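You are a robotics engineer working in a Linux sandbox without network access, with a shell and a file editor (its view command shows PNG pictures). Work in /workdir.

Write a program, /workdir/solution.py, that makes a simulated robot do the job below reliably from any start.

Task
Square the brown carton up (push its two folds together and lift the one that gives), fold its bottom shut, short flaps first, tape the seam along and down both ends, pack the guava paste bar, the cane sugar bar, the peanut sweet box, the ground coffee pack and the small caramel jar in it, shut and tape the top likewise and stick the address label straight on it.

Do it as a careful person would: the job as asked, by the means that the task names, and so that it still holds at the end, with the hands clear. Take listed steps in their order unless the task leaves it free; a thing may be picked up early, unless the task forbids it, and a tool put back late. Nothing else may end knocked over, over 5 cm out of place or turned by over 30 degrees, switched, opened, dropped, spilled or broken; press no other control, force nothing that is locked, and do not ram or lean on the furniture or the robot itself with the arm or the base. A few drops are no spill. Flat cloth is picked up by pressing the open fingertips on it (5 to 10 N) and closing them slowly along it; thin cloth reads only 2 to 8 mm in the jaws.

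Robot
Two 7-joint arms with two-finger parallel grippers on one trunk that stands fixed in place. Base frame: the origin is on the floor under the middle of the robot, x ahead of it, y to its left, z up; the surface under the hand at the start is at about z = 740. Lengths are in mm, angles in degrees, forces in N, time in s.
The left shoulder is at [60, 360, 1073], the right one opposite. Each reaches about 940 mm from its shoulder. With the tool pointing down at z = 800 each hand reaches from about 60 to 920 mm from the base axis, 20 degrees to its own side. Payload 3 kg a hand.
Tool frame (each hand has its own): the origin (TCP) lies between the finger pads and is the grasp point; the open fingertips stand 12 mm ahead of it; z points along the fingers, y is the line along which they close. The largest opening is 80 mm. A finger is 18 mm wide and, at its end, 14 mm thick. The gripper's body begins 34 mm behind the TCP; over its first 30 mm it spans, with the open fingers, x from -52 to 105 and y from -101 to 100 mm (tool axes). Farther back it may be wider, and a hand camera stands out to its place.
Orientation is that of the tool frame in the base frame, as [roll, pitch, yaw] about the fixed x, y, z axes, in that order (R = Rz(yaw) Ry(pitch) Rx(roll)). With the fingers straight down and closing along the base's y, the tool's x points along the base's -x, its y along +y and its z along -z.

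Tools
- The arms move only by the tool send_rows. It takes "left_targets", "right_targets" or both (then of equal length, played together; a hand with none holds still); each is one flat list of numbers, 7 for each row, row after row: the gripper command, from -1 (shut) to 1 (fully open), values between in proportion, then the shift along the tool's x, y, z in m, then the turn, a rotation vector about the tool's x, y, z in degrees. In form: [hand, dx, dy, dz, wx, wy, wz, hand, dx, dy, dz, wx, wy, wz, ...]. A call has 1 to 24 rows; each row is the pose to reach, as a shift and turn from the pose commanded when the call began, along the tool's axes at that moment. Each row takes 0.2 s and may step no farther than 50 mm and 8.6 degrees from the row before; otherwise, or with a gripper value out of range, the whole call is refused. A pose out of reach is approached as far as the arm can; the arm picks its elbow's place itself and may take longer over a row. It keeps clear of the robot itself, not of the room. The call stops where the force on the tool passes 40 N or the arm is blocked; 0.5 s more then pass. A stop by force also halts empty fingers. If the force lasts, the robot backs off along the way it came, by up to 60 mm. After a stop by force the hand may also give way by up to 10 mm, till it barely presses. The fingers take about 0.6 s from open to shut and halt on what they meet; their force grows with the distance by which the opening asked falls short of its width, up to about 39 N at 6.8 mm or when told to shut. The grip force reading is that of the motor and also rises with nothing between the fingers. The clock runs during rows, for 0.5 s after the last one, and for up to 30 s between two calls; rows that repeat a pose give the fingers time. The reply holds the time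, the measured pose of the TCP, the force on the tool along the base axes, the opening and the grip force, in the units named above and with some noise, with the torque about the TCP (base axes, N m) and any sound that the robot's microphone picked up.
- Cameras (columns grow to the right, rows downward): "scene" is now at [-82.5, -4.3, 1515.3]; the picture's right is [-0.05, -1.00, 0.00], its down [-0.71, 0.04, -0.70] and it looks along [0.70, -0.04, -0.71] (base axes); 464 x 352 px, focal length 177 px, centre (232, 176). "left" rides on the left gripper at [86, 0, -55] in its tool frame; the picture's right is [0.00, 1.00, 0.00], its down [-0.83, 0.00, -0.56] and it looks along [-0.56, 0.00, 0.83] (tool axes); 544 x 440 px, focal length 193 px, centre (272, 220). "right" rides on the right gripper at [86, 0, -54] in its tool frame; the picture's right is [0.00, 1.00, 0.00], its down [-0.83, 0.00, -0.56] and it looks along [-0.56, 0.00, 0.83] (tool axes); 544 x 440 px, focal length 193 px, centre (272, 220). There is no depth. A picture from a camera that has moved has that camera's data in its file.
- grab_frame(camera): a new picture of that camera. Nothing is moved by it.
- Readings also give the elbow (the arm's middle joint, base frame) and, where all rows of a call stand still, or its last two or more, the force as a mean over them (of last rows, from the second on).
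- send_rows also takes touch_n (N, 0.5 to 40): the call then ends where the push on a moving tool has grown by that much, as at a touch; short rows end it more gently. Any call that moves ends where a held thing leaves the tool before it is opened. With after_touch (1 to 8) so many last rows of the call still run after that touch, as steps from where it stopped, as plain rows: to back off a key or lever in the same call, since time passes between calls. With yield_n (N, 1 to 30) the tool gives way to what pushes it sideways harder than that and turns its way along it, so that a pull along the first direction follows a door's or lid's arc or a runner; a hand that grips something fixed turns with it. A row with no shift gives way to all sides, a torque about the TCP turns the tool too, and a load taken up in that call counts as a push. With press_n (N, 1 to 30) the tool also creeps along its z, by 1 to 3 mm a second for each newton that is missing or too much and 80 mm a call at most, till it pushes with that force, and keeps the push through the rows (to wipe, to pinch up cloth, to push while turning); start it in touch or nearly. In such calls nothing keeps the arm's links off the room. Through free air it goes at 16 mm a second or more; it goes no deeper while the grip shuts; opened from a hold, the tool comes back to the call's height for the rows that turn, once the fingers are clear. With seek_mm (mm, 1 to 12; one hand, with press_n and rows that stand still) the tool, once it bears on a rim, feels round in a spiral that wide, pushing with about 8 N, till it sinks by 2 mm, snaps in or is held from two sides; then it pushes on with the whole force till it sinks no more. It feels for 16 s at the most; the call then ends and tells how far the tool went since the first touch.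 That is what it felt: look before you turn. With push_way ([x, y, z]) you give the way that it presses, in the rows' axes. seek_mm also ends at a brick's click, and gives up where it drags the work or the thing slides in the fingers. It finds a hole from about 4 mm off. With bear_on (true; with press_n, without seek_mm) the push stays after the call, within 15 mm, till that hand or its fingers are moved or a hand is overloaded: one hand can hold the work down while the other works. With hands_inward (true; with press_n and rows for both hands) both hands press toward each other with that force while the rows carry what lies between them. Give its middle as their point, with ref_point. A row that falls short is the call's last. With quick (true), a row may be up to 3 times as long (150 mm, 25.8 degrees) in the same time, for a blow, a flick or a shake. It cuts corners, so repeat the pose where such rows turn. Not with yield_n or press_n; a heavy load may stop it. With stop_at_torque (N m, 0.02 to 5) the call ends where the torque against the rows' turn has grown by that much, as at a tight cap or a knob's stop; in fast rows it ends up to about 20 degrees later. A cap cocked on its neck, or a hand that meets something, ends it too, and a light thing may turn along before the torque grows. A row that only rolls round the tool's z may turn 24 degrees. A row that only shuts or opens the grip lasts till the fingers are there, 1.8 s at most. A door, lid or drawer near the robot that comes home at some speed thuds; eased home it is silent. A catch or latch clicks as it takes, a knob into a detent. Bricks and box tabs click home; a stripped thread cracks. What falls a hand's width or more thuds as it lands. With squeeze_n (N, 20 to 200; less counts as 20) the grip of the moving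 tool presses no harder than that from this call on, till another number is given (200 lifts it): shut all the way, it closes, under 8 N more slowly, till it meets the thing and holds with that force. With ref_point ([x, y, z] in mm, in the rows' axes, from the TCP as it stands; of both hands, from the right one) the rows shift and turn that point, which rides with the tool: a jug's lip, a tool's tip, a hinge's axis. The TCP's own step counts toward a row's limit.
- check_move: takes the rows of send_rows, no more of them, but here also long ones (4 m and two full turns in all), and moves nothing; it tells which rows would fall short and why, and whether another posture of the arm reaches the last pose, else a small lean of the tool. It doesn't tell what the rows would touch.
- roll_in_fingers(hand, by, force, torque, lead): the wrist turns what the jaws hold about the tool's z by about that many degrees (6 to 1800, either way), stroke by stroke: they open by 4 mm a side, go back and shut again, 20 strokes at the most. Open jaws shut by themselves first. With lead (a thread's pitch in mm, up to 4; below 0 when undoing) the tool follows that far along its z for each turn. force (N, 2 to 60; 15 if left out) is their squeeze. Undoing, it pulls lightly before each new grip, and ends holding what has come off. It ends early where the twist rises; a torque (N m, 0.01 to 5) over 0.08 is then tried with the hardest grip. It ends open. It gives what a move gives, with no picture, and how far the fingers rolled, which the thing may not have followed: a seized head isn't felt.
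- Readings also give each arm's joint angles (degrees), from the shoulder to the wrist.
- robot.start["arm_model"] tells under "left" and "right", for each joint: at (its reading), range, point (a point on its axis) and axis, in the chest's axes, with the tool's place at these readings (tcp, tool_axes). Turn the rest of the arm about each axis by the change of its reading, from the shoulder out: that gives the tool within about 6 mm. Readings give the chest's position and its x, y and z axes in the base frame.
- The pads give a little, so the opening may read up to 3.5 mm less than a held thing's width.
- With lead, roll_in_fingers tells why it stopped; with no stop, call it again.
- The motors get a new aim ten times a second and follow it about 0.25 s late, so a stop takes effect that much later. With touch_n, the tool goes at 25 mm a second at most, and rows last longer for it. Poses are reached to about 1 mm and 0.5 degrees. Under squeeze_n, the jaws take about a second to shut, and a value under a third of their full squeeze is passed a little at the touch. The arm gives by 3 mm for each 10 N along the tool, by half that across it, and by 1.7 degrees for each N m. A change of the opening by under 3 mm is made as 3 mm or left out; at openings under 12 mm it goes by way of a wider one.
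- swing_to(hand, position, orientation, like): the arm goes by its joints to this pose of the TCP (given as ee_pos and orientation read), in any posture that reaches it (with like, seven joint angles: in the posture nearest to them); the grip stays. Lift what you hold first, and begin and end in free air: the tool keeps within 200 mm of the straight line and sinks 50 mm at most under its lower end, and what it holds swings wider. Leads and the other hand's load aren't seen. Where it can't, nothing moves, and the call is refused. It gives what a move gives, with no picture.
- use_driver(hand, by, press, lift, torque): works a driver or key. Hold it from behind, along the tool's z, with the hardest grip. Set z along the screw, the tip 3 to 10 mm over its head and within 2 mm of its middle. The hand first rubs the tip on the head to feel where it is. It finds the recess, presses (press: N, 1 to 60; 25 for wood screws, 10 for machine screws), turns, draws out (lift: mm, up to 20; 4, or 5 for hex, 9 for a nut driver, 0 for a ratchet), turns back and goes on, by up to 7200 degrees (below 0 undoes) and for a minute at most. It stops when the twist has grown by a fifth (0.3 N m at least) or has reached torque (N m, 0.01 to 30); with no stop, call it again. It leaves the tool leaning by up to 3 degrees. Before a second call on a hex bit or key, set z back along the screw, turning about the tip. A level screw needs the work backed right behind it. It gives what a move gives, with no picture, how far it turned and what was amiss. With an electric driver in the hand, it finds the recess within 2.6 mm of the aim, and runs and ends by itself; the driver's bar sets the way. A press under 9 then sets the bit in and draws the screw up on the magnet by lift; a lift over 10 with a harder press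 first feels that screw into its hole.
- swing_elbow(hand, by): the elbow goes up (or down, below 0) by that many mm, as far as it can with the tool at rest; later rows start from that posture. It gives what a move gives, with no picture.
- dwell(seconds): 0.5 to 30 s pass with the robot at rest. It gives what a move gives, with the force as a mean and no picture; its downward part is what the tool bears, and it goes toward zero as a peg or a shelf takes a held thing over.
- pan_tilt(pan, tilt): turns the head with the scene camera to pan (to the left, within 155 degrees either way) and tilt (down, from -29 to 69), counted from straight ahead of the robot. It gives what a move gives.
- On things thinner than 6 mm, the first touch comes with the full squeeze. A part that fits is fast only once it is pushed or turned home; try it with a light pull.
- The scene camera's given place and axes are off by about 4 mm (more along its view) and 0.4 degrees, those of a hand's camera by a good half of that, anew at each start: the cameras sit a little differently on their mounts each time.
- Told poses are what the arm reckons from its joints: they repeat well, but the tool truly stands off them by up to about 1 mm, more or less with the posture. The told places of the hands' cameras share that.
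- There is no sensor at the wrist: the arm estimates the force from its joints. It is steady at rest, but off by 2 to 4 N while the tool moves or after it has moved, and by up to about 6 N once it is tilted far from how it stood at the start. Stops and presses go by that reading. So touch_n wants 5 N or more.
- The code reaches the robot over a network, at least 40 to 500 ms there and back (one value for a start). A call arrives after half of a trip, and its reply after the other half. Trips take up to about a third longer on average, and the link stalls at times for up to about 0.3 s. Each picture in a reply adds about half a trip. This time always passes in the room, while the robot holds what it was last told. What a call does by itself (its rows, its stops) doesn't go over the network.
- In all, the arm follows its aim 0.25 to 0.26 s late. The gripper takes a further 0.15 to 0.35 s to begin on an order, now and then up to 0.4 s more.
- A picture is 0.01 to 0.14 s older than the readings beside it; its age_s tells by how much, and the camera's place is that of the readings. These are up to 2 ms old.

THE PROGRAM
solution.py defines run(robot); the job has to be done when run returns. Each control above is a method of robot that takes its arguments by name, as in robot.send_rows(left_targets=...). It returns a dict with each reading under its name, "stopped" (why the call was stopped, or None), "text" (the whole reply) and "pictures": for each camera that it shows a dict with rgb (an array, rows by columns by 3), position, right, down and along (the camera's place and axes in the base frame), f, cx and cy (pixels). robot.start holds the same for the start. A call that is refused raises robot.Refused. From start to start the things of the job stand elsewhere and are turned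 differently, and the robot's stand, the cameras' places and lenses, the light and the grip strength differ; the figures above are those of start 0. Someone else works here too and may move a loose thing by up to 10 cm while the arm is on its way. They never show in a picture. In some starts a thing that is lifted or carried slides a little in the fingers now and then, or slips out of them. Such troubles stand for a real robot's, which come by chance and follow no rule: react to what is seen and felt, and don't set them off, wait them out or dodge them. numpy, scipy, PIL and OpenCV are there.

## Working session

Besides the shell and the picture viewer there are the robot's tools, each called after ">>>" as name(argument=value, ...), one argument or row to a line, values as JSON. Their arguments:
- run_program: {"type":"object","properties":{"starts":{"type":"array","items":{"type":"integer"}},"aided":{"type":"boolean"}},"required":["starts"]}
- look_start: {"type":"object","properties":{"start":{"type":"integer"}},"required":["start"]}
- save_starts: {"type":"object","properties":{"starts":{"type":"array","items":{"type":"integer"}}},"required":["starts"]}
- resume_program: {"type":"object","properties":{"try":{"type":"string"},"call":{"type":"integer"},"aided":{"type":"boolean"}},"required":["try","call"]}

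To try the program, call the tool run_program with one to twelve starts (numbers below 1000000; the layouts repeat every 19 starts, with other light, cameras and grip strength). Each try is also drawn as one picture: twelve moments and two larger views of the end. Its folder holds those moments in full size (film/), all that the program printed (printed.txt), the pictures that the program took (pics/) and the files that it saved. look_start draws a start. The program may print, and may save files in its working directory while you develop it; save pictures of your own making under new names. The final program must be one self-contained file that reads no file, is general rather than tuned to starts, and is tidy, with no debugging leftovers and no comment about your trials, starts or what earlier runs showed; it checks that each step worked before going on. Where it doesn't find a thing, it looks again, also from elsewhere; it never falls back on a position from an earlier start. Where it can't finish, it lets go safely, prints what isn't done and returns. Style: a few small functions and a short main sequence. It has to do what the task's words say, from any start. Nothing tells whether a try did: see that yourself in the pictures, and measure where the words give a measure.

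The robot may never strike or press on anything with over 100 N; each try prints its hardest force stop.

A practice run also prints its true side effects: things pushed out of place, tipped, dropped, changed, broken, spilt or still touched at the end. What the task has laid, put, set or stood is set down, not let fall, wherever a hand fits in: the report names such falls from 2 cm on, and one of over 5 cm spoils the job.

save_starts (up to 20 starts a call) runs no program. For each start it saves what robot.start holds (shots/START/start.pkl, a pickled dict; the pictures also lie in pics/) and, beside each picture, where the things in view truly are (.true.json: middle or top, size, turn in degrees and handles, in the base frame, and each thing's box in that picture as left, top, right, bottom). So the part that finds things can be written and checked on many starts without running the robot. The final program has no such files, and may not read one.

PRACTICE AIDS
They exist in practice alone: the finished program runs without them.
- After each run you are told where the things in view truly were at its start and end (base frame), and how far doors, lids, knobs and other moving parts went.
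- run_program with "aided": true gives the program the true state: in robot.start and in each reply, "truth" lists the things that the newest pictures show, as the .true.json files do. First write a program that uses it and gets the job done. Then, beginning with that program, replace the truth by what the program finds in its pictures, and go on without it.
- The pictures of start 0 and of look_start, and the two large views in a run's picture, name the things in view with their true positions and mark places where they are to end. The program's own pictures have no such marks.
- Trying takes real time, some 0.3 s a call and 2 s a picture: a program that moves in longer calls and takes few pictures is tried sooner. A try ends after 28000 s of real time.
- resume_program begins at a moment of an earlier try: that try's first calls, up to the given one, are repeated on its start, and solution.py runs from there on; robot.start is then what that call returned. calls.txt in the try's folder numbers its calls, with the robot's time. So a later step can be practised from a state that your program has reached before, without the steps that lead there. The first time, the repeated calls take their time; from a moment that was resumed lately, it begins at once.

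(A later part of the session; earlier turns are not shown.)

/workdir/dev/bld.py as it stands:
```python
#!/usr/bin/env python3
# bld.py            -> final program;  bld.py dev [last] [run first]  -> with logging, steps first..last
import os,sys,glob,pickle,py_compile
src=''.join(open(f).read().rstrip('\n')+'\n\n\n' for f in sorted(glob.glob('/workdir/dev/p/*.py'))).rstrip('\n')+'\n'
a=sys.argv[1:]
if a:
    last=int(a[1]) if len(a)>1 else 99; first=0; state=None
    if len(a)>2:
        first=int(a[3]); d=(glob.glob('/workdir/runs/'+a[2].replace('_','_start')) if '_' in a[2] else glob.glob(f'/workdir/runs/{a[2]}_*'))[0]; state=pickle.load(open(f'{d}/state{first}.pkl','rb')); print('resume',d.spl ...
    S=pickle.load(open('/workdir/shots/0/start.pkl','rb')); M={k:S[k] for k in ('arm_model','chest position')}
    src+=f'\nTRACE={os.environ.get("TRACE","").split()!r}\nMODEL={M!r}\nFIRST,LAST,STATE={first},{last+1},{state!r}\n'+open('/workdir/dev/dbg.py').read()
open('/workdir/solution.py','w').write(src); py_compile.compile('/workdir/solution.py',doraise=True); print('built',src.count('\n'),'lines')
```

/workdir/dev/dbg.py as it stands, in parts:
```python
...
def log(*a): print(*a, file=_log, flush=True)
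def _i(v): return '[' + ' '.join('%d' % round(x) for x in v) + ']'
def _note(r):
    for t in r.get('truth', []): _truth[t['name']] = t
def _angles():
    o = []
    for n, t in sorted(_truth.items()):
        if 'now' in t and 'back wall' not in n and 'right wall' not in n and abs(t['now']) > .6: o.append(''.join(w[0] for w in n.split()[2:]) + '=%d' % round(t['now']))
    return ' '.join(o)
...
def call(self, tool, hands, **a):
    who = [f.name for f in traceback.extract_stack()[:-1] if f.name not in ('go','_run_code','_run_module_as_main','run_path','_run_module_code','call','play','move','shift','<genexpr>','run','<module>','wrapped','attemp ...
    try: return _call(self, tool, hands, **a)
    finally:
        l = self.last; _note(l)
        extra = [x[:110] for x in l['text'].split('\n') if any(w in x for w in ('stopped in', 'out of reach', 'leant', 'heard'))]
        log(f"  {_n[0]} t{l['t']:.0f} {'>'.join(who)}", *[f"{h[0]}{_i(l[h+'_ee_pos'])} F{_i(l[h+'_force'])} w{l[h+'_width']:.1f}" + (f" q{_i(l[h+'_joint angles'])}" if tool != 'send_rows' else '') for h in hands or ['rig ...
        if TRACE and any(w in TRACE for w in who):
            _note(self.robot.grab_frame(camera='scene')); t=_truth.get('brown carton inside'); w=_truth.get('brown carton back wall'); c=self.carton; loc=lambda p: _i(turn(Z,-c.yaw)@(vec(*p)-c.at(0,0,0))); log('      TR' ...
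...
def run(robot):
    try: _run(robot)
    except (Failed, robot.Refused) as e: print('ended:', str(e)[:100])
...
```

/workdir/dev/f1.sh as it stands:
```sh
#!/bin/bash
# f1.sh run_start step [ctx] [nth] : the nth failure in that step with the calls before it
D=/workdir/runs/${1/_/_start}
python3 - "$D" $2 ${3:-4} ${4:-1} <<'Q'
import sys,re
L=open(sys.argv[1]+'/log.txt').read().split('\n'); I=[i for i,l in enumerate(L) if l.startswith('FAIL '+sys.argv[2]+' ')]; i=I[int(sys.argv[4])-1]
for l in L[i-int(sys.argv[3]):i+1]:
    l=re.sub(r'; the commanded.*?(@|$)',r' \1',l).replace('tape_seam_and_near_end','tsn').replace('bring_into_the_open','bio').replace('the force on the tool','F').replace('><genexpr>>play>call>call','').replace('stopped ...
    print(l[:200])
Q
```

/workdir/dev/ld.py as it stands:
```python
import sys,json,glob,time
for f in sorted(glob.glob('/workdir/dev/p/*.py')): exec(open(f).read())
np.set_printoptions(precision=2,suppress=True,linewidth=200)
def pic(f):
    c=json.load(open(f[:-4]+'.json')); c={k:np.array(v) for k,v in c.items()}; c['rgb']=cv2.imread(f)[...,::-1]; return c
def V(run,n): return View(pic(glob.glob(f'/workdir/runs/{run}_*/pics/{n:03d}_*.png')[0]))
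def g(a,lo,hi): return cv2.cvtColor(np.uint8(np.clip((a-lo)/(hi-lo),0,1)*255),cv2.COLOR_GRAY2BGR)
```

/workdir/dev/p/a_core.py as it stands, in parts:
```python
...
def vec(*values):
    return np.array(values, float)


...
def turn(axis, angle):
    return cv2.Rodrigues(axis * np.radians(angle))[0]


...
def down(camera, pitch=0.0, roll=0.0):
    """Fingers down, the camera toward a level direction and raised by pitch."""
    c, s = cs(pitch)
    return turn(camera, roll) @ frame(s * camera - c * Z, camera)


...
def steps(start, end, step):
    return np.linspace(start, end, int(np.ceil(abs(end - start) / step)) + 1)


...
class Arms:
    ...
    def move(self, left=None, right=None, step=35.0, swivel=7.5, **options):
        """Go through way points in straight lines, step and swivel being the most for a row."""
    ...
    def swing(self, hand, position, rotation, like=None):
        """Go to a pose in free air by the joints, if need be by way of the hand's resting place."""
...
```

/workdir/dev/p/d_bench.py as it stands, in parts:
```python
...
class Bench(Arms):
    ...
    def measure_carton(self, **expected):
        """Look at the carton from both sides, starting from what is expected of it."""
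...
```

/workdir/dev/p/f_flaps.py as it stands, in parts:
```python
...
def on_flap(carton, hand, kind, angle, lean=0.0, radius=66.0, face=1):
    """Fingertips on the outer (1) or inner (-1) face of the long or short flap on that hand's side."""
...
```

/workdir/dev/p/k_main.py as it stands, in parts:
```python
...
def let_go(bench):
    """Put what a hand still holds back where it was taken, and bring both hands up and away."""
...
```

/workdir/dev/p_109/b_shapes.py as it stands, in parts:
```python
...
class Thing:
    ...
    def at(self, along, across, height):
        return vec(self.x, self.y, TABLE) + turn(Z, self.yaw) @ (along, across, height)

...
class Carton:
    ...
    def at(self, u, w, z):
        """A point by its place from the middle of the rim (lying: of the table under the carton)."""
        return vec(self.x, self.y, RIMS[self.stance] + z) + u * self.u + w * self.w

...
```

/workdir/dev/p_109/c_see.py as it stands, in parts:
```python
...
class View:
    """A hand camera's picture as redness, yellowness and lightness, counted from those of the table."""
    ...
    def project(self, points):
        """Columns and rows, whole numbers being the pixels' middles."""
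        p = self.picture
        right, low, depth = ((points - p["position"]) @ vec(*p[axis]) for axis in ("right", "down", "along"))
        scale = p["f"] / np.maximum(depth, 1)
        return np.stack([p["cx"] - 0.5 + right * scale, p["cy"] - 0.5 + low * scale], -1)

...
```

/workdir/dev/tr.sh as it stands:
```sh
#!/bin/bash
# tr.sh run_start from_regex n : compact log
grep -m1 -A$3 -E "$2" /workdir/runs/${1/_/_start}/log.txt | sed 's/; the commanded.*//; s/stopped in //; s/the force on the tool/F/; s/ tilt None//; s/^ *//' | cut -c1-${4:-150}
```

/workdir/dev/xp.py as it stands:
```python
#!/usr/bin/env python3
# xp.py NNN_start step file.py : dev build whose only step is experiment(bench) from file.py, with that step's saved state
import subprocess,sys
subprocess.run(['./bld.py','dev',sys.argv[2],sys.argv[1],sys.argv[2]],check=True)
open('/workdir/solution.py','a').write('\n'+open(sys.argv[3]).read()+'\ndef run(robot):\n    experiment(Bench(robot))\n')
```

View /tmp/u.png

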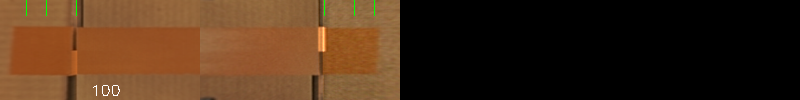

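>>> run_program(
  starts=[102,103,104,105,106,107],
  aided=true,
)

```text
start 102: the program ran to its end; ended at 542 s after 261 calls; force stops 0; side effects: none; picture: runs/114_start102/film.png
truly, at the start (base frame, mm): guava paste bar middle [609.0, 428.0, 756.0], turned 155.0 degrees; brown carton inside top [680.0, 166.0, 828.0], turned -99.0 degrees; cane sugar bar middle [720.0, 357.0, 754.0], turned -85.0 degrees; peanut sweet box middle [840.0, 366.0, 757.0], turned -103.0 degrees; ground coffee pack middle [904.0, 495.0, 759.0], turned -53.0 degrees; small caramel jar middle [737.0, 530.0, 770.0], turned -31.0 degrees; address label middle [705.0, -370.0, 815.0], turned -115.0 degrees; brown carton left bottom flap middle [640.0, 207.0, 749.0], turned to 0.0 degrees (shut 90.0, open 0.0); brown carton back bottom flap middle [605.0, 5.0, 752.0], turned to 0.0 degrees (shut 90.0, open 0.0); brown carton right bottom flap middle [603.0, -30.0, 745.0], turned to -0.0 degrees (shut 90.0, open 0.0); brown carton front bottom flap middle [631.0, 173.0, 742.0], turned to 0.0 degrees (shut 90.0, open 0.0); brown carton left wall middle [729.0, 194.0, 749.0], turned to 2.0 degrees (shut 90.0, open 0.0); brown carton back wall middle [698.0, -9.0, 752.0], turned to 178.0 degrees (shut 90.0, open 0.0)
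truly, at the end (base frame, mm): brown carton middle [648.0, 144.0, 876.0], turned 146.0 degrees; guava paste bar middle [609.0, 428.0, 756.0], turned 155.0 degrees; brown carton inside top [600.0, 72.0, 921.0], turned 146.0 degrees; cane sugar bar middle [600.0, 609.0, 754.0], turned 90.0 degrees; peanut sweet box middle [840.0, 366.0, 757.0], turned -103.0 degrees; ground coffee pack middle [904.0, 495.0, 759.0], turned -53.0 degrees; small caramel jar middle [737.0, 530.0, 770.0], turned -31.0 degrees; address label middle [705.0, -370.0, 815.0], turned -115.0 degrees; brown carton front bottom flap middle [668.0, 173.0, 952.0], turned to -54.4 degrees (shut 90.0, open 0.0); brown carton right bottom flap middle [529.0, 118.0, 941.0], turned to 65.1 degrees (shut 90.0, open 0.0); brown carton right wall middle [497.0, 141.0, 876.0], turned to 88.7 degrees (shut 90.0, open 0.0); brown carton left bottom flap middle [668.0, 27.0, 942.0], turned to 63.5 degrees (shut 90.0, open 0.0); label feeder middle [729.0, -381.0, 777.0], turned -115.0 degrees; brown carton back bottom flap middle [550.0, 3.0, 970.0], turned to 2.7 degrees (shut 90.0, open 0.0); brown carton right top flap middle [497.0, 141.0, 787.0], turned to 0.0 degrees (shut 90.0, open 0.0); red tape gun middle [751.0, -200.0, 769.0], turned -8.0 degrees
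truly, parts that move: brown carton left bottom flap turns from 90 (shut) to 0 (open) degrees: 0 at the start, 0 to 122.6 on the way, 63.5 at the end; brown carton back bottom flap turns from 90 (shut) to 0 (open) degrees: 0 at the start, -90.8 to 18.2 on the way, 2.7 at the end; brown carton right bottom flap turns from 90 (shut) to 0 (open) degrees: -0 at the start, -0 to 123.9 on the way, 65.1 at the end; brown carton front bottom flap turns from 90 (shut) to 0 (open) degrees: 0 at the start, -109.1 to 0.5 on the way, -54.4 at the end; brown carton left wall turns from 90 (shut) to 0 (open) degrees: 2 at the start, 2 to 135 on the way, 88.7 at the end; brown carton back wall turns from 90 (shut) to 0 (open) degrees: 178 at the start, 45 to 178 on the way, 91.3 at the end; brown carton left top flap turns from 90 (shut) to 0 (open) degrees: 0 at the start, 0 to 0 on the way, 0 at the end; brown carton front top flap turns from 90 (shut) to 0 (open) degrees: 0 at the start, -0.8 to 1 on the way, 0.5 at the end
Trouble at 'fold the long bottom flaps': a pose was out of reach
Trouble at 'fold the long bottom flaps': a pose was out of reach
Trouble at 'fold the long bottom flaps': a pose was out of reach
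Trouble at 'fold the long bottom flaps': a pose was out of reach
Trouble at 'fold the long bottom flaps': a pose was out of reach
Trouble at 'fold the long bottom flaps': a pose was out of reach
Trouble at 'fold the long bottom flaps': a pose was out of reach
Trouble at 'fold the long bottom flaps': a pose was out of reach
Not done: fold the long bottom flaps; tape the bottom; turn the carton over; set it straight; spread the long top flaps; spread the short top flaps; pack the guava paste bar; pack the cane sugar bar; pack the peanut sweet box; pack the ground coffee pack; pack the small caramel jar; fold the short top flaps; fold the long top flaps; tape the top; lay the label on it; press the label on; put the gun back

start 103: the program ran to its end; ended at 1430 s after 623 calls; force stops 0; side effects: none; picture: runs/114_start103/film.png
truly, at the start (base frame, mm): brown carton middle [682.0, 75.0, 742.0], turned -75.0 degrees; guava paste bar middle [616.0, 301.0, 756.0], turned -99.0 degrees; brown carton inside top [639.0, 63.0, 828.0], turned -75.0 degrees; cane sugar bar middle [697.0, 403.0, 754.0], turned 104.0 degrees; peanut sweet box middle [918.0, 271.0, 757.0], turned 93.0 degrees; ground coffee pack middle [830.0, 305.0, 759.0], turned -80.0 degrees; small caramel jar middle [715.0, 301.0, 770.0], turned -162.0 degrees; address label middle [880.0, -528.0, 815.0], turned -54.0 degrees; brown carton back bottom flap middle [636.0, -114.0, 752.0], turned to 0.0 degrees (shut 90.0, open 0.0); brown carton back wall middle [727.0, -89.0, 752.0], turned to 178.0 degrees (shut 90.0, open 0.0); brown carton front bottom flap middle [592.0, 50.0, 742.0], turned to 0.0 degrees (shut 90.0, open 0.0); brown carton back top flap middle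 [817.0, -65.0, 752.0], turned to 0.0 degrees (shut 90.0, open 0.0); red tape gun middle [803.0, -317.0, 769.0], turned 2.0 degrees; brown carton left bottom flap middle [586.0, 85.0, 749.0], turned to 0.0 degrees (shut 90.0, open 0.0); brown carton left wall middle [673.0, 109.0, 749.0], turned to 2.0 degrees (shut 90.0, open 0.0); brown carton front top flap middle [773.0, 99.0, 742.0], turned to 0.0 degrees (shut 90.0, open 0.0)
truly, at the end (base frame, mm): brown carton middle [566.0, -86.0, 792.0], turned 136.0 degrees; guava paste bar middle [671.0, -84.0, 763.0], turned -133.0 degrees; cane sugar bar middle [563.0, 19.0, 761.0], turned -134.0 degrees; ground coffee pack middle [645.0, -1.0, 796.0], turned 46.0 degrees; small caramel jar middle [594.0, -55.0, 773.0], turned 64.0 degrees; address label middle [880.0, -528.0, 815.0], turned -54.0 degrees; brown carton front top flap middle [564.0, -88.0, 886.0], turned to -3.8 degrees (shut 90.0, open 0.0); brown carton left top flap middle [683.0, -80.0, 857.0], turned to 65.6 degrees (shut 90.0, open 0.0); brown carton back top flap middle [707.0, 68.0, 868.0], turned to -54.9 degrees (shut 90.0, open 0.0); brown carton right top flap middle [566.0, 36.0, 857.0], turned to 66.1 degrees (shut 90.0, open 0.0); brown carton left wall middle [712.0, -106.0, 792.0], turned to 87.9 degrees (shut 90.0, open 0.0); red tape gun middle [804.0, -318.0, 769.0], turned 1.0 degrees; brown carton right wall middle [537.0, 63.0, 792.0], turned to 87.9 degrees (shut 90.0, open 0.0); brown carton back wall middle [683.0, 43.0, 792.0], turned to 92.1 degrees (shut 90.0, open 0.0); brown carton left bottom flap middle [680.0, -77.0, 745.0], turned to 89.7 degrees (shut 90.0, open 0.0)
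truly, parts that move: brown carton back bottom flap turns from 90 (shut) to 0 (open) degrees: 0 at the start, -90 to 90.3 on the way, 90 at the end; brown carton back wall turns from 90 (shut) to 0 (open) degrees: 178 at the start, 45 to 178 on the way, 92.1 at the end; brown carton front bottom flap turns from 90 (shut) to 0 (open) degrees: 0 at the start, -107.9 to 90.3 on the way, 90 at the end; brown carton back top flap turns from 90 (shut) to 0 (open) degrees: 0 at the start, -109.3 to 1.4 on the way, -54.9 at the end; brown carton left bottom flap turns from 90 (shut) to 0 (open) degrees: 0 at the start, 0 to 125.1 on the way, 89.7 at the end; brown carton left wall turns from 90 (shut) to 0 (open) degrees: 2 at the start, 2 to 135 on the way, 87.9 at the end; brown carton front top flap turns from 90 (shut) to 0 (open) degrees: 0 at the start, -89.8 to 10.3 on the way, -3.8 at the end; brown carton left top flap turns from 90 (shut) to 0 (open) degrees: 0 at the start, -101.1 to 125.1 on the way, 65.6 at the end
Trouble at 'fold the long bottom flaps': a pose was out of reach
Trouble at 'fold the long bottom flaps': a pose was out of reach
Trouble at 'fold the long bottom flaps': a pose was out of reach
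Trouble at 'pack the guava paste bar': the fingers have missed
Trouble at 'pack the cane sugar bar': it slipped out of the fingers
Trouble at 'fold the long top flaps': a pose was out of reach
Trouble at 'fold the long top flaps': a pose was out of reach
Trouble at 'fold the long top flaps': a pose was out of reach
Trouble at 'fold the long top flaps': a pose was out of reach
Trouble at 'fold the long top flaps': a pose was out of reach
Trouble at 'fold the long top flaps': a pose was out of reach
Trouble at 'fold the long top flaps': a pose was out of reach
Trouble at 'fold the long top flaps': a pose was out of reach
Not done: fold the long top flaps; tape the top; lay the label on it; press the label on; put the gun back

start 104: the program ran to its end; ended at 211 s after 184 calls; force stops 0; side effects: none; picture: runs/114_start104/film.png
truly, at the start (base frame, mm): brown carton middle [710.0, 125.0, 742.0], turned -90.0 degrees; guava paste bar middle [670.0, 318.0, 756.0], turned 95.0 degrees; brown carton inside top [665.0, 125.0, 828.0], turned -90.0 degrees; cane sugar bar middle [769.0, 333.0, 754.0], turned 143.0 degrees; peanut sweet box middle [866.0, 470.0, 757.0], turned 98.0 degrees; ground coffee pack middle [739.0, 458.0, 759.0], turned 68.0 degrees; small caramel jar middle [567.0, 366.0, 770.0], turned 1.0 degrees; address label middle [695.0, -435.0, 815.0], turned -90.0 degrees; brown carton back bottom flap middle [616.0, -45.0, 752.0], turned to 0.0 degrees (shut 90.0, open 0.0); brown carton left bottom flap middle [620.0, 160.0, 749.0], turned to 0.0 degrees (shut 90.0, open 0.0); brown carton front bottom flap middle [616.0, 125.0, 742.0], turned to 0.0 degrees (shut 90.0, open 0.0); brown carton left wall middle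 [710.0, 160.0, 749.0], turned to 2.0 degrees (shut 90.0, open 0.0); brown carton back wall middle [710.0, -45.0, 752.0], turned to 178.0 degrees (shut 90.0, open 0.0)
truly, at the end (base frame, mm): guava paste bar middle [670.0, 318.0, 756.0], turned 95.0 degrees; brown carton inside top [665.0, 125.0, 828.0], turned -90.0 degrees; cane sugar bar middle [769.0, 333.0, 754.0], turned 143.0 degrees; peanut sweet box middle [866.0, 470.0, 757.0], turned 98.0 degrees; ground coffee pack middle [739.0, 458.0, 759.0], turned 68.0 degrees; small caramel jar middle [567.0, 366.0, 770.0], turned 1.0 degrees; address label middle [695.0, -435.0, 815.0], turned -90.0 degrees; label feeder middle [721.0, -435.0, 777.0], turned -90.0 degrees; red tape gun middle [724.0, -266.0, 769.0], turned 2.0 degrees; brown carton left bottom flap middle [620.0, 160.0, 749.0], turned to 0.0 degrees (shut 90.0, open 0.0); brown carton left wall middle [710.0, 160.0, 749.0], turned to 2.0 degrees (shut 90.0, open 0.0); brown carton front bottom flap middle [616.0, 125.0, 742.0], turned to 0.0 degrees (shut 90.0, open 0.0); brown carton left top flap middle [800.0, 160.0, 749.0], turned to 0.0 degrees (shut 90.0, open 0.0); brown carton right bottom flap middle [620.0, -80.0, 745.0], turned to -0.0 degrees (shut 90.0, open 0.0); brown carton right wall middle [710.0, -80.0, 745.0], turned to 2.0 degrees (shut 90.0, open 0.0)
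truly, parts that move: brown carton back bottom flap turns from 90 (shut) to 0 (open) degrees: 0 at the start, 0 to 0 on the way, 0 at the end; brown carton left bottom flap turns from 90 (shut) to 0 (open) degrees: 0 at the start, 0 to 0 on the way, 0 at the end; brown carton front bottom flap turns from 90 (shut) to 0 (open) degrees: 0 at the start, 0 to 0 on the way, 0 at the end; brown carton left wall turns from 90 (shut) to 0 (open) degrees: 2 at the start, 2 to 2 on the way, 2 at the end; brown carton back wall turns from 90 (shut) to 0 (open) degrees: 178 at the start, 178 to 178 on the way, 178 at the end; brown carton left top flap turns from 90 (shut) to 0 (open) degrees: 0 at the start, 0 to 0 on the way, 0 at the end; brown carton right bottom flap turns from 90 (shut) to 0 (open) degrees: -0 at the start, -0 to -0 on the way, -0 at the end; brown carton front top flap turns from 90 (shut) to 0 (open) degrees: 0 at the start, 0 to 0 on the way, 0 at the end
Trouble at 'find the things': not to be seen: small caramel jar
Trouble at 'find the things': not to be seen: small caramel jar
Trouble at 'find the things': not to be seen: small caramel jar
Trouble at 'find the things': not to be seen: small caramel jar
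Trouble at 'find the things': not to be seen: small caramel jar
Trouble at 'find the things': not to be seen: small caramel jar
Trouble at 'find the things': not to be seen: small caramel jar
Trouble at 'find the things': not to be seen: small caramel jar
Not done: find the things; make room; square the carton up; stand it bottom up; spread the long bottom flaps; fold the short bottom flaps; fold the long bottom flaps; tape the bottom; turn the carton over; set it straight; spread the long top flaps; spread the short top flaps; pack the guava paste bar; pack the cane sugar bar; pack the peanut sweet box; pack the ground coffee pack; pack the small caramel jar; fold the short top flaps; fold the long top flaps; tape the top; lay the label on it; press the label on; put the gun back

start 105: the program ran to its end; ended at 1475 s after 738 calls; force stops 0; side effects: none; picture: runs/114_start105/film.png
truly, at the start (base frame, mm): brown carton middle [710.0, 25.0, 742.0], turned -90.0 degrees; guava paste bar middle [806.0, 346.0, 756.0], turned -155.0 degrees; brown carton inside top [665.0, 25.0, 828.0], turned -90.0 degrees; cane sugar bar middle [671.0, 233.0, 754.0], turned 81.0 degrees; peanut sweet box middle [859.0, 243.0, 757.0], turned 49.0 degrees; ground coffee pack middle [708.0, 439.0, 759.0], turned -9.0 degrees; small caramel jar middle [587.0, 319.0, 770.0], turned 78.0 degrees; address label middle [695.0, -535.0, 815.0], turned -90.0 degrees; brown carton back bottom flap middle [616.0, -145.0, 752.0], turned to 0.0 degrees (shut 90.0, open 0.0); brown carton back wall middle [710.0, -145.0, 752.0], turned to 178.0 degrees (shut 90.0, open 0.0); red tape gun middle [724.0, -366.0, 769.0], turned 2.0 degrees; brown carton back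 top flap middle [804.0, -145.0, 752.0], turned to 0.0 degrees (shut 90.0, open 0.0); brown carton front bottom flap middle [616.0, 25.0, 742.0], turned to 0.0 degrees (shut 90.0, open 0.0); brown carton left bottom flap middle [620.0, 60.0, 749.0], turned to 0.0 degrees (shut 90.0, open 0.0); brown carton left wall middle [710.0, 60.0, 749.0], turned to 2.0 degrees (shut 90.0, open 0.0); brown carton front top flap middle [804.0, 25.0, 742.0], turned to 0.0 degrees (shut 90.0, open 0.0)
truly, at the end (base frame, mm): brown carton middle [562.0, -85.0, 792.0], turned 139.0 degrees; address label middle [587.0, -51.0, 845.0], turned -130.0 degrees; red tape gun middle [724.0, -372.0, 769.0], turned 1.0 degrees; brown carton left top flap middle [675.0, -70.0, 839.0], turned to 89.9 degrees (shut 90.0, open 0.0); brown carton front top flap middle [590.0, -52.0, 843.0], turned to 90.2 degrees (shut 90.0, open 0.0); brown carton left wall middle [709.0, -97.0, 792.0], turned to 87.9 degrees (shut 90.0, open 0.0); label feeder middle [722.0, -535.0, 777.0], turned -90.0 degrees; brown carton right top flap middle [558.0, 35.0, 839.0], turned to 89.9 degrees (shut 90.0, open 0.0); brown carton back top flap middle [643.0, 17.0, 843.0], turned to 90.1 degrees (shut 90.0, open 0.0); brown carton right wall middle [525.0, 63.0, 792.0], turned to 87.9 degrees (shut 90.0, open 0.0); brown carton back wall middle [671.0, 50.0, 792.0], turned to 92.1 degrees (shut 90.0, open 0.0)
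truly, parts that move: brown carton back bottom flap turns from 90 (shut) to 0 (open) degrees: 0 at the start, -91.5 to 90.3 on the way, 90 at the end; brown carton back wall turns from 90 (shut) to 0 (open) degrees: 178 at the start, 45 to 178 on the way, 92.1 at the end; brown carton back top flap turns from 90 (shut) to 0 (open) degrees: 0 at the start, -111.5 to 90.3 on the way, 90.1 at the end; brown carton front bottom flap turns from 90 (shut) to 0 (open) degrees: 0 at the start, -108.5 to 90.3 on the way, 90 at the end; brown carton left bottom flap turns from 90 (shut) to 0 (open) degrees: 0 at the start, 0 to 126.4 on the way, 89.7 at the end; brown carton left wall turns from 90 (shut) to 0 (open) degrees: 2 at the start, 2 to 135 on the way, 87.9 at the end; brown carton front top flap turns from 90 (shut) to 0 (open) degrees: 0 at the start, -89.6 to 90.4 on the way, 90.2 at the end; brown carton left top flap turns from 90 (shut) to 0 (open) degrees: 0 at the start, -101.3 to 128.1 on the way, 89.9 at the end
Trouble at 'fold the long bottom flaps': a pose was out of reach
Trouble at 'fold the long bottom flaps': a pose was out of reach
Trouble at 'fold the long bottom flaps': a pose was out of reach
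Trouble at 'tape the bottom': an end is not taped
Trouble at 'pack the ground coffee pack': something is in the way of the fingers
Trouble at 'fold the long top flaps': a pose was out of reach
Trouble at 'fold the long top flaps': stopped in row 6 (left hand): the arm was blocked (hand on something outside); the commanded pose is now the measured one
Trouble at 'fold the long top flaps': stopped in row 6 (left hand): the arm was blocked (hand on something outside); the commanded pose is now the measured one
Trouble at 'fold the long top flaps': stopped in row 7 (left hand): the arm was blocked (hand on something outside); the commanded pose is now the measured one

start 106: the program ran to its end; ended at 1318 s after 633 calls; force stops 2, the hardest at 45 N; side effects: none; picture: runs/114_start106/film.png
truly, at the start (base frame, mm): guava paste bar middle [605.0, 365.0, 756.0], turned 52.0 degrees; brown carton inside top [699.0, 56.0, 828.0], turned -93.0 degrees; cane sugar bar middle [720.0, 366.0, 754.0], turned -170.0 degrees; peanut sweet box middle [710.0, 478.0, 757.0], turned 5.0 degrees; ground coffee pack middle [904.0, 438.0, 759.0], turned -96.0 degrees; small caramel jar middle [844.0, 301.0, 770.0], turned 30.0 degrees; address label middle [737.0, -493.0, 815.0], turned -110.0 degrees; brown carton left bottom flap middle [656.0, 93.0, 749.0], turned to 0.0 degrees (shut 90.0, open 0.0); brown carton back bottom flap middle [640.0, -111.0, 752.0], turned to 0.0 degrees (shut 90.0, open 0.0); brown carton front bottom flap middle [650.0, 59.0, 742.0], turned to 0.0 degrees (shut 90.0, open 0.0); brown carton left wall middle [746.0, 88.0, 749.0], turned to 2.0 degrees (shut 90.0, open 0.0)
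truly, at the end (base frame, mm): brown carton middle [586.0, -101.0, 792.0], turned 133.0 degrees; guava paste bar middle [691.0, -107.0, 763.0], turned 42.0 degrees; cane sugar bar middle [597.0, 9.0, 761.0], turned -140.0 degrees; ground coffee pack middle [677.0, -25.0, 796.0], turned -139.0 degrees; small caramel jar middle [621.0, -73.0, 773.0], turned -110.0 degrees; address label middle [737.0, -493.0, 815.0], turned -110.0 degrees; brown carton front top flap middle [582.0, -104.0, 886.0], turned to -7.3 degrees (shut 90.0, open 0.0); brown carton left top flap middle [703.0, -100.0, 854.0], turned to 69.7 degrees (shut 90.0, open 0.0); red tape gun middle [740.0, -342.0, 769.0], turned -14.0 degrees; brown carton left wall middle [731.0, -129.0, 792.0], turned to 88.1 degrees (shut 90.0, open 0.0); brown carton back top flap middle [736.0, 45.0, 869.0], turned to -53.6 degrees (shut 90.0, open 0.0); label feeder middle [761.0, -502.0, 777.0], turned -110.0 degrees; brown carton right top flap middle [595.0, 19.0, 847.0], turned to 79.7 degrees (shut 90.0, open 0.0); brown carton right wall middle [566.0, 50.0, 792.0], turned to 88.1 degrees (shut 90.0, open 0.0); brown carton front bottom flap middle [618.0, -71.0, 742.0], turned to 90.0 degrees (shut 90.0, open 0.0); brown carton back wall middle [710.0, 21.0, 792.0], turned to 91.9 degrees (shut 90.0, open 0.0)
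truly, parts that move: brown carton left bottom flap turns from 90 (shut) to 0 (open) degrees: 0 at the start, 0 to 123.9 on the way, 89.7 at the end; brown carton back bottom flap turns from 90 (shut) to 0 (open) degrees: 0 at the start, -89.5 to 90.3 on the way, 90 at the end; brown carton front bottom flap turns from 90 (shut) to 0 (open) degrees: 0 at the start, -108.9 to 90.3 on the way, 90 at the end; brown carton left wall turns from 90 (shut) to 0 (open) degrees: 2 at the start, 2 to 135 on the way, 88.1 at the end; brown carton back wall turns from 90 (shut) to 0 (open) degrees: 178 at the start, 45 to 178 on the way, 91.9 at the end; brown carton left top flap turns from 90 (shut) to 0 (open) degrees: 0 at the start, -100.2 to 127.7 on the way, 69.7 at the end; brown carton back top flap turns from 90 (shut) to 0 (open) degrees: 0 at the start, -108.1 to 1.6 on the way, -53.6 at the end; brown carton front top flap turns from 90 (shut) to 0 (open) degrees: 0 at the start, -89.4 to 7.7 on the way, -7.3 at the end
Trouble at 'fold the long bottom flaps': a pose was out of reach
Trouble at 'fold the long bottom flaps': a pose was out of reach
Trouble at 'fold the long bottom flaps': a pose was out of reach
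Trouble at 'fold the long bottom flaps': a pose was out of reach
Trouble at 'fold the short top flaps': stopped in row 2 (right hand): the force on the tool passed its limit at 43 N (the readings are from after the stop); the commanded pose is now the measured one
Trouble at 'fold the short top flaps': stopped in row 2 (right hand): the force on the tool passed its limit at 45 N (the readings are from after the stop); the commanded pose is now the measured one
Trouble at 'fold the long top flaps': a pose was out of reach
Trouble at 'fold the long top flaps': a pose was out of reach
Trouble at 'fold the long top flaps': a pose was out of reach
Trouble at 'fold the long top flaps': a pose was out of reach
Trouble at 'fold the long top flaps': a pose was out of reach
Trouble at 'fold the long top flaps': a pose was out of reach
Trouble at 'fold the long top flaps': a pose was out of reach
Trouble at 'fold the long top flaps': a pose was out of reach
Not done: fold the long top flaps; tape the top; lay the label on it; press the label on; put the gun back

start 107: the program ran to its end; ended at 184 s after 184 calls; force stops 0; side effects: none; picture: runs/114_start107/film.png
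truly, at the start (base frame, mm): guava paste bar middle [606.0, 307.0, 756.0], turned -79.0 degrees; brown carton inside top [621.0, 99.0, 828.0], turned -76.0 degrees; cane sugar bar middle [773.0, 333.0, 754.0], turned -78.0 degrees; peanut sweet box middle [928.0, 256.0, 757.0], turned -74.0 degrees; ground coffee pack middle [875.0, 444.0, 759.0], turned 156.0 degrees; small caramel jar middle [601.0, 459.0, 770.0], turned -116.0 degrees; address label middle [737.0, -512.0, 815.0], turned -61.0 degrees; brown carton back bottom flap middle [615.0, -78.0, 752.0], turned to 0.0 degrees (shut 90.0, open 0.0); brown carton back wall middle [706.0, -55.0, 752.0], turned to 178.0 degrees (shut 90.0, open 0.0); brown carton back top flap middle [797.0, -32.0, 752.0], turned to 0.0 degrees (shut 90.0, open 0.0); red tape gun middle [761.0, -326.0, 769.0], turned 5.0 degrees; brown carton front bottom flap middle [573.0, 87.0, 742.0], turned to 0.0 degrees (shut 90.0, open 0.0); brown carton left bottom flap middle [568.0, 122.0, 749.0], turned to 0.0 degrees (shut 90.0, open 0.0); brown carton left wall middle [655.0, 144.0, 749.0], turned to 2.0 degrees (shut 90.0, open 0.0); brown carton front top flap middle [755.0, 133.0, 742.0], turned to 0.0 degrees (shut 90.0, open 0.0); brown carton left top flap middle [743.0, 166.0, 749.0], turned to 0.0 degrees (shut 90.0, open 0.0)
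truly, at the end (base frame, mm): guava paste bar middle [606.0, 307.0, 756.0], turned -79.0 degrees; brown carton inside top [621.0, 99.0, 828.0], turned -76.0 degrees; cane sugar bar middle [773.0, 333.0, 754.0], turned -78.0 degrees; peanut sweet box middle [928.0, 256.0, 757.0], turned -74.0 degrees; ground coffee pack middle [875.0, 444.0, 759.0], turned 156.0 degrees; small caramel jar middle [601.0, 459.0, 770.0], turned -116.0 degrees; address label middle [737.0, -512.0, 815.0], turned -61.0 degrees; red tape gun middle [761.0, -326.0, 769.0], turned 5.0 degrees; label feeder middle [760.0, -500.0, 777.0], turned -61.0 degrees; brown carton left wall middle [655.0, 144.0, 749.0], turned to 2.0 degrees (shut 90.0, open 0.0); brown carton left top flap middle [743.0, 166.0, 749.0], turned to 0.0 degrees (shut 90.0, open 0.0); brown carton left bottom flap middle [568.0, 122.0, 749.0], turned to 0.0 degrees (shut 90.0, open 0.0); brown carton back bottom flap middle [615.0, -78.0, 752.0], turned to 0.0 degrees (shut 90.0, open 0.0); brown carton front top flap middle [755.0, 133.0, 742.0], turned to 0.0 degrees (shut 90.0, open 0.0); brown carton front bottom flap middle [573.0, 87.0, 742.0], turned to 0.0 degrees (shut 90.0, open 0.0)
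truly, parts that move: brown carton back bottom flap turns from 90 (shut) to 0 (open) degrees: 0 at the start, 0 to 0 on the way, 0 at the end; brown carton back wall turns from 90 (shut) to 0 (open) degrees: 178 at the start, 178 to 178 on the way, 178 at the end; brown carton back top flap turns from 90 (shut) to 0 (open) degrees: 0 at the start, 0 to 0 on the way, 0 at the end; brown carton front bottom flap turns from 90 (shut) to 0 (open) degrees: 0 at the start, 0 to 0 on the way, 0 at the end; brown carton left bottom flap turns from 90 (shut) to 0 (open) degrees: 0 at the start, 0 to 0 on the way, 0 at the end; brown carton left wall turns from 90 (shut) to 0 (open) degrees: 2 at the start, 2 to 2 on the way, 2 at the end; brown carton front top flap turns from 90 (shut) to 0 (open) degrees: 0 at the start, 0 to 0 on the way, 0 at the end; brown carton left top flap turns from 90 (shut) to 0 (open) degrees: 0 at the start, 0 to 0 on the way, 0 at the end
Trouble at 'find the things': not to be seen: small caramel jar
Trouble at 'find the things': not to be seen: small caramel jar
Trouble at 'find the things': not to be seen: small caramel jar
Trouble at 'find the things': not to be seen: small caramel jar
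Trouble at 'find the things': not to be seen: small caramel jar
Trouble at 'find the things': not to be seen: small caramel jar
Trouble at 'find the things': not to be seen: small caramel jar
Trouble at 'find the things': not to be seen: small caramel jar
Not done: find the things; make room; square the carton up; stand it bottom up; spread the long bottom flaps; fold the short bottom flaps; fold the long bottom flaps; tape the bottom; turn the carton over; set it straight; spread the long top flaps; spread the short top flaps; pack the guava paste bar; pack the cane sugar bar; pack the peanut sweet box; pack the ground coffee pack; pack the small caramel jar; fold the short top flaps; fold the long top flaps; tape the top; lay the label on it; press the label on; put the gun back
```

```bash
cd /workdir/dev; cat >> dbg.py <<'E'
_print = print
def print(*a, **k):
    if k: _print(*a, **k)
    elif str(a[0]).startswith('Not done'): _print(str(a[0])[:50])
    else: log('PRINT', *a)
E
sed -i 's/x\[:110\] for x in/x[:170] for x in/' dbg.py; sed -i 's/print(l\[:200\])/print(l.replace("out of reach, approached as far as the arm can: ","OOR ")[:220])/' f1.sh; ./f1.sh 114_102 6 2; ./f1.sh 114_103 18 2;./f1.sh 114_105 18 2 2; ./f1.sh 114_106 17 4; ./f1.sh 114_105 7 7; grep "FELT" ../runs/114_start10[356]/log.txt | cut -d: -f2 | tr '\n' ' '; grep "FIT.*small" ../runs/114_start10[47]/log.txt | cut -d: -f2 | head -12; python3 tails.py '114_start10[356]' 0
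```

```text
  99 t213 fold_long_flaps>fold r[503 -83 947] F[0 0 -2] w50.2
  100 t218 fold_long_flaps>fold l[663 106 933] F[2 0 2] w79.8 r[567 -10 1013] F[-1 -1 -1] w50.2 right hand OOR row 19 (row 19: the arm would meet the other arm; s
FAIL 6 fold the long bottom flaps Failed a pose was out of reach @ shut_long_flaps>fold_long_flaps>fold>move>require
  464 t1059 fold_long_flaps>fold r[492 -156 864] F[0 -2 2] w50.0
  465 t1063 fold_long_flaps>fold l[672 13 849] F[1 1 2] w79.9 r[566 -95 928] F[0 -3 2] w50.0 right hand OOR row 19 (row 19: the arm would meet the other arm; s
FAIL 18 fold the long top flaps Failed a pose was out of reach @ shut_long_flaps>fold_long_flaps>fold>move>require
  534 t1066 fold_long_flaps>fold l[653 18 849] F[0 0 0] w79.8 r[587 -67 890] F[-3 -1 5] w50.0
  535 t1068 fold_long_flaps>fold l[652 18 850] F[2 2 -1] w79.8 r[590 -63 878] F[-5 -2 4] w50.1 row 6 (left hand): the arm was blocked (hand on something outside) 
FAIL 18 fold the long top flaps Failed row 6 (left hand): the arm was blocked (hand on something outside) @ shut_long_flaps>fold_long_flaps>fold>move>require
  415 t864 shut_short_flaps>fold_short_flaps l[582 38 900] F[1 1 2] w50.0 r[694 -86 899] F[2 0 1] w50.3
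  416 t867 shut_short_flaps>fold_short_flaps l[592 28 844] F[4 -1 4] w49.6 r[683 -73 843] F[-2 2 4] w50.0
  417 t869 shut_short_flaps>fold_short_flaps l[587 34 829] F[5 -2 4] w50.0 r[685 -73 838] F[-18 7 23] w49.6
  418 t870 shut_short_flaps>fold_short_flaps l[588 32 830] F[3 -3 4] w50.0 r[691 -74 839] F[-3 2 6] w50.0 row 2 (right hand): F passed its limit at 43 N (the readings are from after the
FAIL 17 fold the short top flaps Failed row 2 (right hand): F passed its limit at 43 N (the readings are from after the stop) @ shut_short_flaps>fold_short_flaps>move>require
  245 t497 put_gun_down>grip r[682 -364 769] F[-1 0 2] w39.9
  246 t500 tape_shut>put_gun_down r[682 -365 998] F[-2 -2 0] w39.9
  247 t502 measure_carton>swing l[601 190 1190] F[-1 0 -1] w79.8 q[4 -3 7 107 23 73 -86]
  248 t505 measure_carton>swing r[600 -249 1190] F[-1 1 0] w39.9 q[-9 -4 13 108 24 76 -92]
FIT 249 card 0.98 bottom up 652 -13 -40.2 c92 flaps [90 106 48 52] | true in [651 -11 921] yaw 140.0 bw [596 -78 876] bbf=52 btf=1 fbf=47 ftf=1 lbf=88 lw=90 rbf=87
  253 t510 check_tape>swing l[553 71 1026] F[-1 4 -2] w79.8 q[14 4 16 121 0 49 -10]
FELT taped 0.00
FAIL 7 tape the bottom Failed an end is not taped @ tape_shut>check_tape>require
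FELT feel_wall 135.4 FELT feel_top -1.5 FELT taped 1.00 FELT taped 1.00 FELT taped 1.00 FELT feel_wall 130.2 FELT feel_top -4.0 FELT taped 0.00 FELT feel_wall 132.5 FELT feel_top 0.0 FELT taped 1.00 FELT taped 1.00 FELT taped 1.00 FELT feel_wall 132.6 FELT feel_top -2.6 FELT taped 1.00 FELT taped 1.00 FELT taped 1.00 FELT feel_wall 137.1 FELT feel_top -0.3 FELT taped 1.00 FELT taped 1.00 FELT taped 1.00 FIT 6 small ca 0.62 824 458 0 | err 257.2 92.0 -0.0 tilt 0
FIT 6 small ca 0.62 824 458 0 | err 257.2 92.0 -0.0 tilt 0
FIT 6 small ca 0.13 586 354 0 | err 19.0 -12.0 -0.0 tilt 0
FIT 8 small ca 0.25 568 368 0 | err 0.5 2.5 -0.0 tilt 0
FIT 8 small ca 1.00 838 467 0 | err 271.2 101.0 -0.0 tilt 0
FIT 8 small ca 1.00 838 488 0 | err 271.0 122.5 -0.0 tilt 0
FIT 10 small ca 0.04 608 353 0 | err 41.0 -13.0 -0.0 tilt 0
FIT 10 small ca 0.53 831 452 0 | err 264.0 86.2 -0.0 tilt 0
FIT 10 small ca 0.53 831 452 0 | err 264.0 86.2 -0.0 tilt 0
FIT 12 small ca 0.18 574 362 0 | err 7.0 -4.0 -0.0 tilt 0
FIT 12 small ca 1.00 836 466 0 | err 268.5 99.5 -0.0 tilt 0
FIT 12 small ca 1.00 836 466 0 | err 268.5 99.5 -0.0 tilt 0
```

View /tmp/u.png

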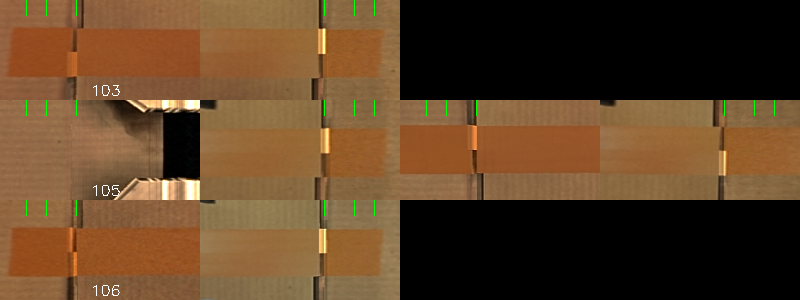

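```bash
cd /workdir/dev; ./tr.sh 114_105 "take_gun" 33 120 | grep -v "^TR"; python3 - <<'E'
exec(open('ld.py').read())
rows=[]
for run,xy in(('114_start104',(567,366)),('114_start107',(601,459)),('114_start105',(587,319))):
    fs=sorted(glob.glob(f'/workdir/runs/{run}/pics/*_left.png'))[1:5]; r=[]
    for f in fs:
        v=View(pic(f)); c=v.project(vec(*xy,795)).astype(int); t=v.tints[max(c[1],0),c[0]] if 0<=c[1]<v.tints.shape[0] and 0<=c[0]<544 else 0
        im=cv2.getRectSubPix(np.ascontiguousarray(v.picture['rgb'][...,::-1]),(70,70),(float(c[0]),float(c[1]))); r.append(cv2.resize(im,None,fx=3,fy=3,interpolation=0))
        print(run[-3:],f[-12:],t,v.picture['rgb'][np.clip(c[1],0,439),np.clip(c[0],0,543)])
    rows.append(np.hstack(r))
cv2.imwrite('/tmp/a.png',np.vstack(rows))
E
```

```text
207 t403 tape_shut>take_gun r[685 -368 798] F[-2 -1 -5] w21.8
208 t405 tape_shut>take_gun r[684 -369 1067] F[-2 -1 -4] w21.8
209 t410 tape_shut>tape_far_end r[780 -289 1130] F[-2 1 -4] w21.8
210 t412 tape_far_end>swing r[890 -254 1050] F[-1 1 -4] w21.8 q[-31 67 55 59 33 55 -36]
211 t414 tape_far_end>hold_down l[570 15 1004] F[1 -2 3] w79.7
212 t417 tape_far_end>hold_down l[571 16 949] F[-1 0 6] w79.9
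213 t419 hold_down>press l[571 16 942] F[-5 5 28] w78.8
214 t422 tape_shut>tape_far_end r[884 -250 946] F[-1 0 -3] w21.8
215 t425 g>feel_wall r[856 -226 946] F[-1 1 -3] w21.8 row 12 (right hand): F changed by as much as was asked
FELT feel_wall 130.2
216 t427 tape_shut>tape_far_end r[858 -226 969] F[-2 -1 -2] w21.8
217 t431 tape_shut>tape_far_end r[799 -176 1106] F[-1 0 -3] w21.8
218 t433 tape_far_end>elbow r[799 -176 1106] F[-2 2 -2] w21.8 q[-52 83 91 96 -50 29 -9]
219 t435 tape_shut>tape_far_end r[759 -144 1128] F[-1 1 -2] w21.8
220 t436 tape_far_end>elbow r[759 -144 1128] F[-1 0 -4] w21.8 q[-53 86 95 104 -77 29 3]
221 t438 tape_shut>tape_far_end r[719 -109 1134] F[-2 -2 -2] w21.8
222 t440 feel_top>press r[719 -109 1123] F[0 -1 3] w21.8
FELT feel_top -4.0
223 t443 along_top>rub r[657 -58 1123] F[-2 -2 7] w21.8
224 t444 tape_seam>release l[570 15 964] F[0 0 0] w79.9
225 t446 tape_seam>release l[679 146 1041] F[1 -1 0] w79.8
226 t450 tape_seam>hold_down l[645 42 962] F[-2 -1 5] w79.8
227 t451 tape_seam>hold_down l[645 42 947] F[-1 0 5] w79.9
228 t454 hold_down>press l[648 42 943] F[0 0 28] w79.8
229 t459 along_top>rub r[548 36 1123] F[-1 -1 8] w21.8
230 t464 tape_shut>tape_near_end r[390 170 1006] F[-1 -2 -3] w21.8
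231 t465 tape_shut>tape_near_end r[381 176 985] F[-2 -1 -3] w21.8
232 t469 tape_shut>tape_near_end r[391 166 948] F[-7 4 -4] w21.8
233 t474 tape_shut>tape_near_end r[444 122 1038] F[-6 2 -2] w22.0
234 t475 tape_shut>tape_near_end r[446 120 1038] F[-6 2 -1] w22.0
235 t475 tape_shut>tape_near_end r[449 118 1039] F[-8 3 -1] w22.0
236 t476 tape_shut>tape_near_end r[449 117 1039] F[-10 6 -1] w22.0
237 t477 tape_shut>tape_near_end r[453 114 1039] F[-9 7 -1] w22.0
238 t478 tape_shut>tape_near_end r[455 111 1039] F[-9 6 0] w22.0
104 003_left.png [-0.23  0.43  0.38] [255 251 132]
104 006_left.png [-0.24  0.38  0.34] [254 254 140]
104 009_left.png [-0.23  0.57  0.5 ] [255 255 116]
104 012_left.png [-0.24  0.16  0.35] [254 255 176]
107 003_left.png [-0.21  0.52  0.39] [252 253 116]
107 006_left.png [-0.2   0.51  0.4 ] [255 254 120]
107 009_left.png [-0.2   0.52  0.46] [255 255 119]
107 011_left.png [-0.2  0.4  0.5] [255 255 135]
105 003_left.png [0.07 0.69 0.58] [221 189  83]
105 006_left.png [0.07 0.69 0.58] [251 216  96]
105 010_left.png [-0.09  0.42  0.64] [255 254 148]
105 025_left.png [0.05 0.68 0.6 ] [238 207  92]
```

View /tmp/a.png

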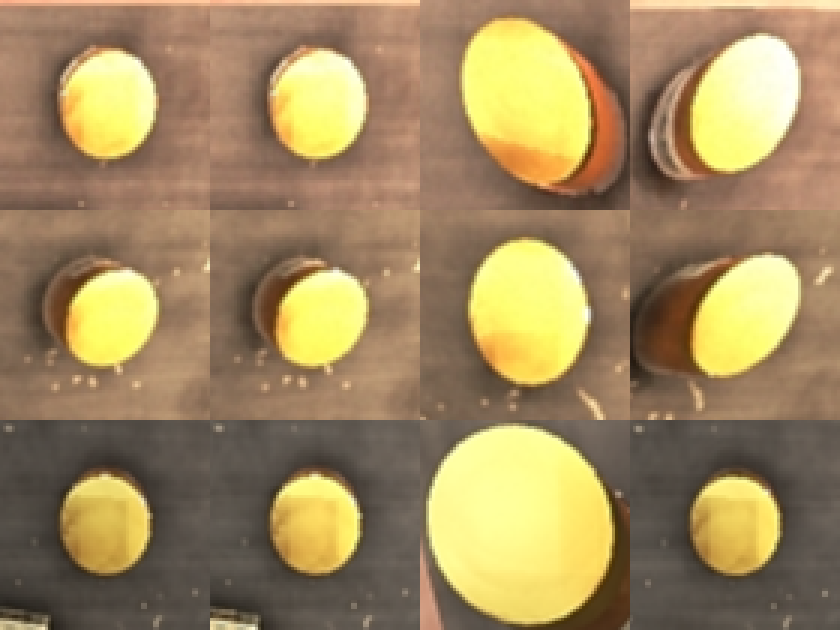

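```bash
cd /workdir/dev; ls ../runs/114_start105/state18*; cat > x1.py <<'E'
def experiment(bench):
    for pitch,w in ((0,50),(-4,62),(0,50),(-4,62),(-4,62)):
        carton = bench.carton
        def outside(hand, angle):
            lean, radius = np.interp(angle, (-60, 0, 60), (10, 25, 38)), np.interp(angle, (-60, -20, 10, 60), (66, 74, 74, 52))
            return on_flap(carton, hand, "long", angle, lean, radius)
        def tr():
            _note(bench.robot.grab_frame(camera='scene')); c=carton; loc=lambda p: _i(turn(Z,-c.yaw)@(vec(*p)-c.at(0,0,0)))
            log('      TR',*[(n[13:18],loc(t['centre'])) for n,t in _truth.items() if 'wall' in n and ('back' in n or 'left' in n)],_angles()[-60:])
        log('VARIANT',pitch,w)
        try:
            bench.swing("left", carton.at(0, 100, 170), down(carton.w,pitch))
            bench.swing("right", carton.at(0, -190, 170), outside("right", -70)[1])
            bench.move(left=[(carton.at(0, w, 130), None, 80), (carton.at(0, w, 65),)])
            bench.move(left=(carton.at(0, w, 4),), step=8)
            hand='right'; beside = carton.at(0, -190, 20); tr()
            bench.move(**{hand: [(beside + 110 * Z, *outside(hand, -70)[1:]), (beside,)]})
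            for first, last in ((-70, 16), (22, 52), (58, 93)):
                bench.move(**{**bench.aim, hand: [outside(hand, angle) for angle in steps(first, last, 5)]}); tr()
            log('RESULT ok')
        except Failed as e:
            log('RESULT',str(e)[:70]); tr()
        let_go(bench); bench.measure_carton(right=45)
E
./xp.py 114_105 18 x1.py; grep "STEP 18" ../runs/114_start105/log.txt; grep -A14 "FAIL 18" ../runs/114_start105/log.txt | grep "FIT" | cut -c1-150
```

```text
../runs/114_start105/state18.pkl
../runs/114_start105/state18_527.pkl
../runs/114_start105/state18_550.pkl
../runs/114_start105/state18_572.pkl
../runs/114_start105/state18_594.pkl
resume 114_start105 call 505
built 1562 lines
STEP 18 fold the long top flaps n=505 t=1005
STEP 18 fold the long top flaps n=527 t=1048
STEP 18 fold the long top flaps n=550 t=1097
STEP 18 fold the long top flaps n=572 t=1141
STEP 18 fold the long top flaps n=594 t=1185
FIT 526 card 0.98 upright 616 -25 -40.0 c94 flaps [64 64 -59 5] | true in [618 -22 748] yaw 140.0 bw [669 48 792] bbf=90 btf=-56 fbf=90 ftf=4 lbf=90 l
FIT 549 card 0.98 upright 615 -24 -40.0 c94 flaps [56 60 -60 27] | true in [618 -22 748] yaw 140.0 bw [669 49 792] bbf=90 btf=-56 fbf=90 ftf=25 lbf=90
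FIT 571 card 0.98 upright 615 -24 -40.0 c94 flaps [56 60 -60 26] | true in [618 -22 748] yaw 140.0 bw [669 49 792] bbf=90 btf=-56 fbf=90 ftf=25 lbf=90
FIT 593 card 0.98 upright 615 -24 -40.0 c94 flaps [56 60 -59 26] | true in [618 -22 748] yaw 140.0 bw [669 49 792] bbf=90 btf=-56 fbf=90 ftf=25 lbf=90
```

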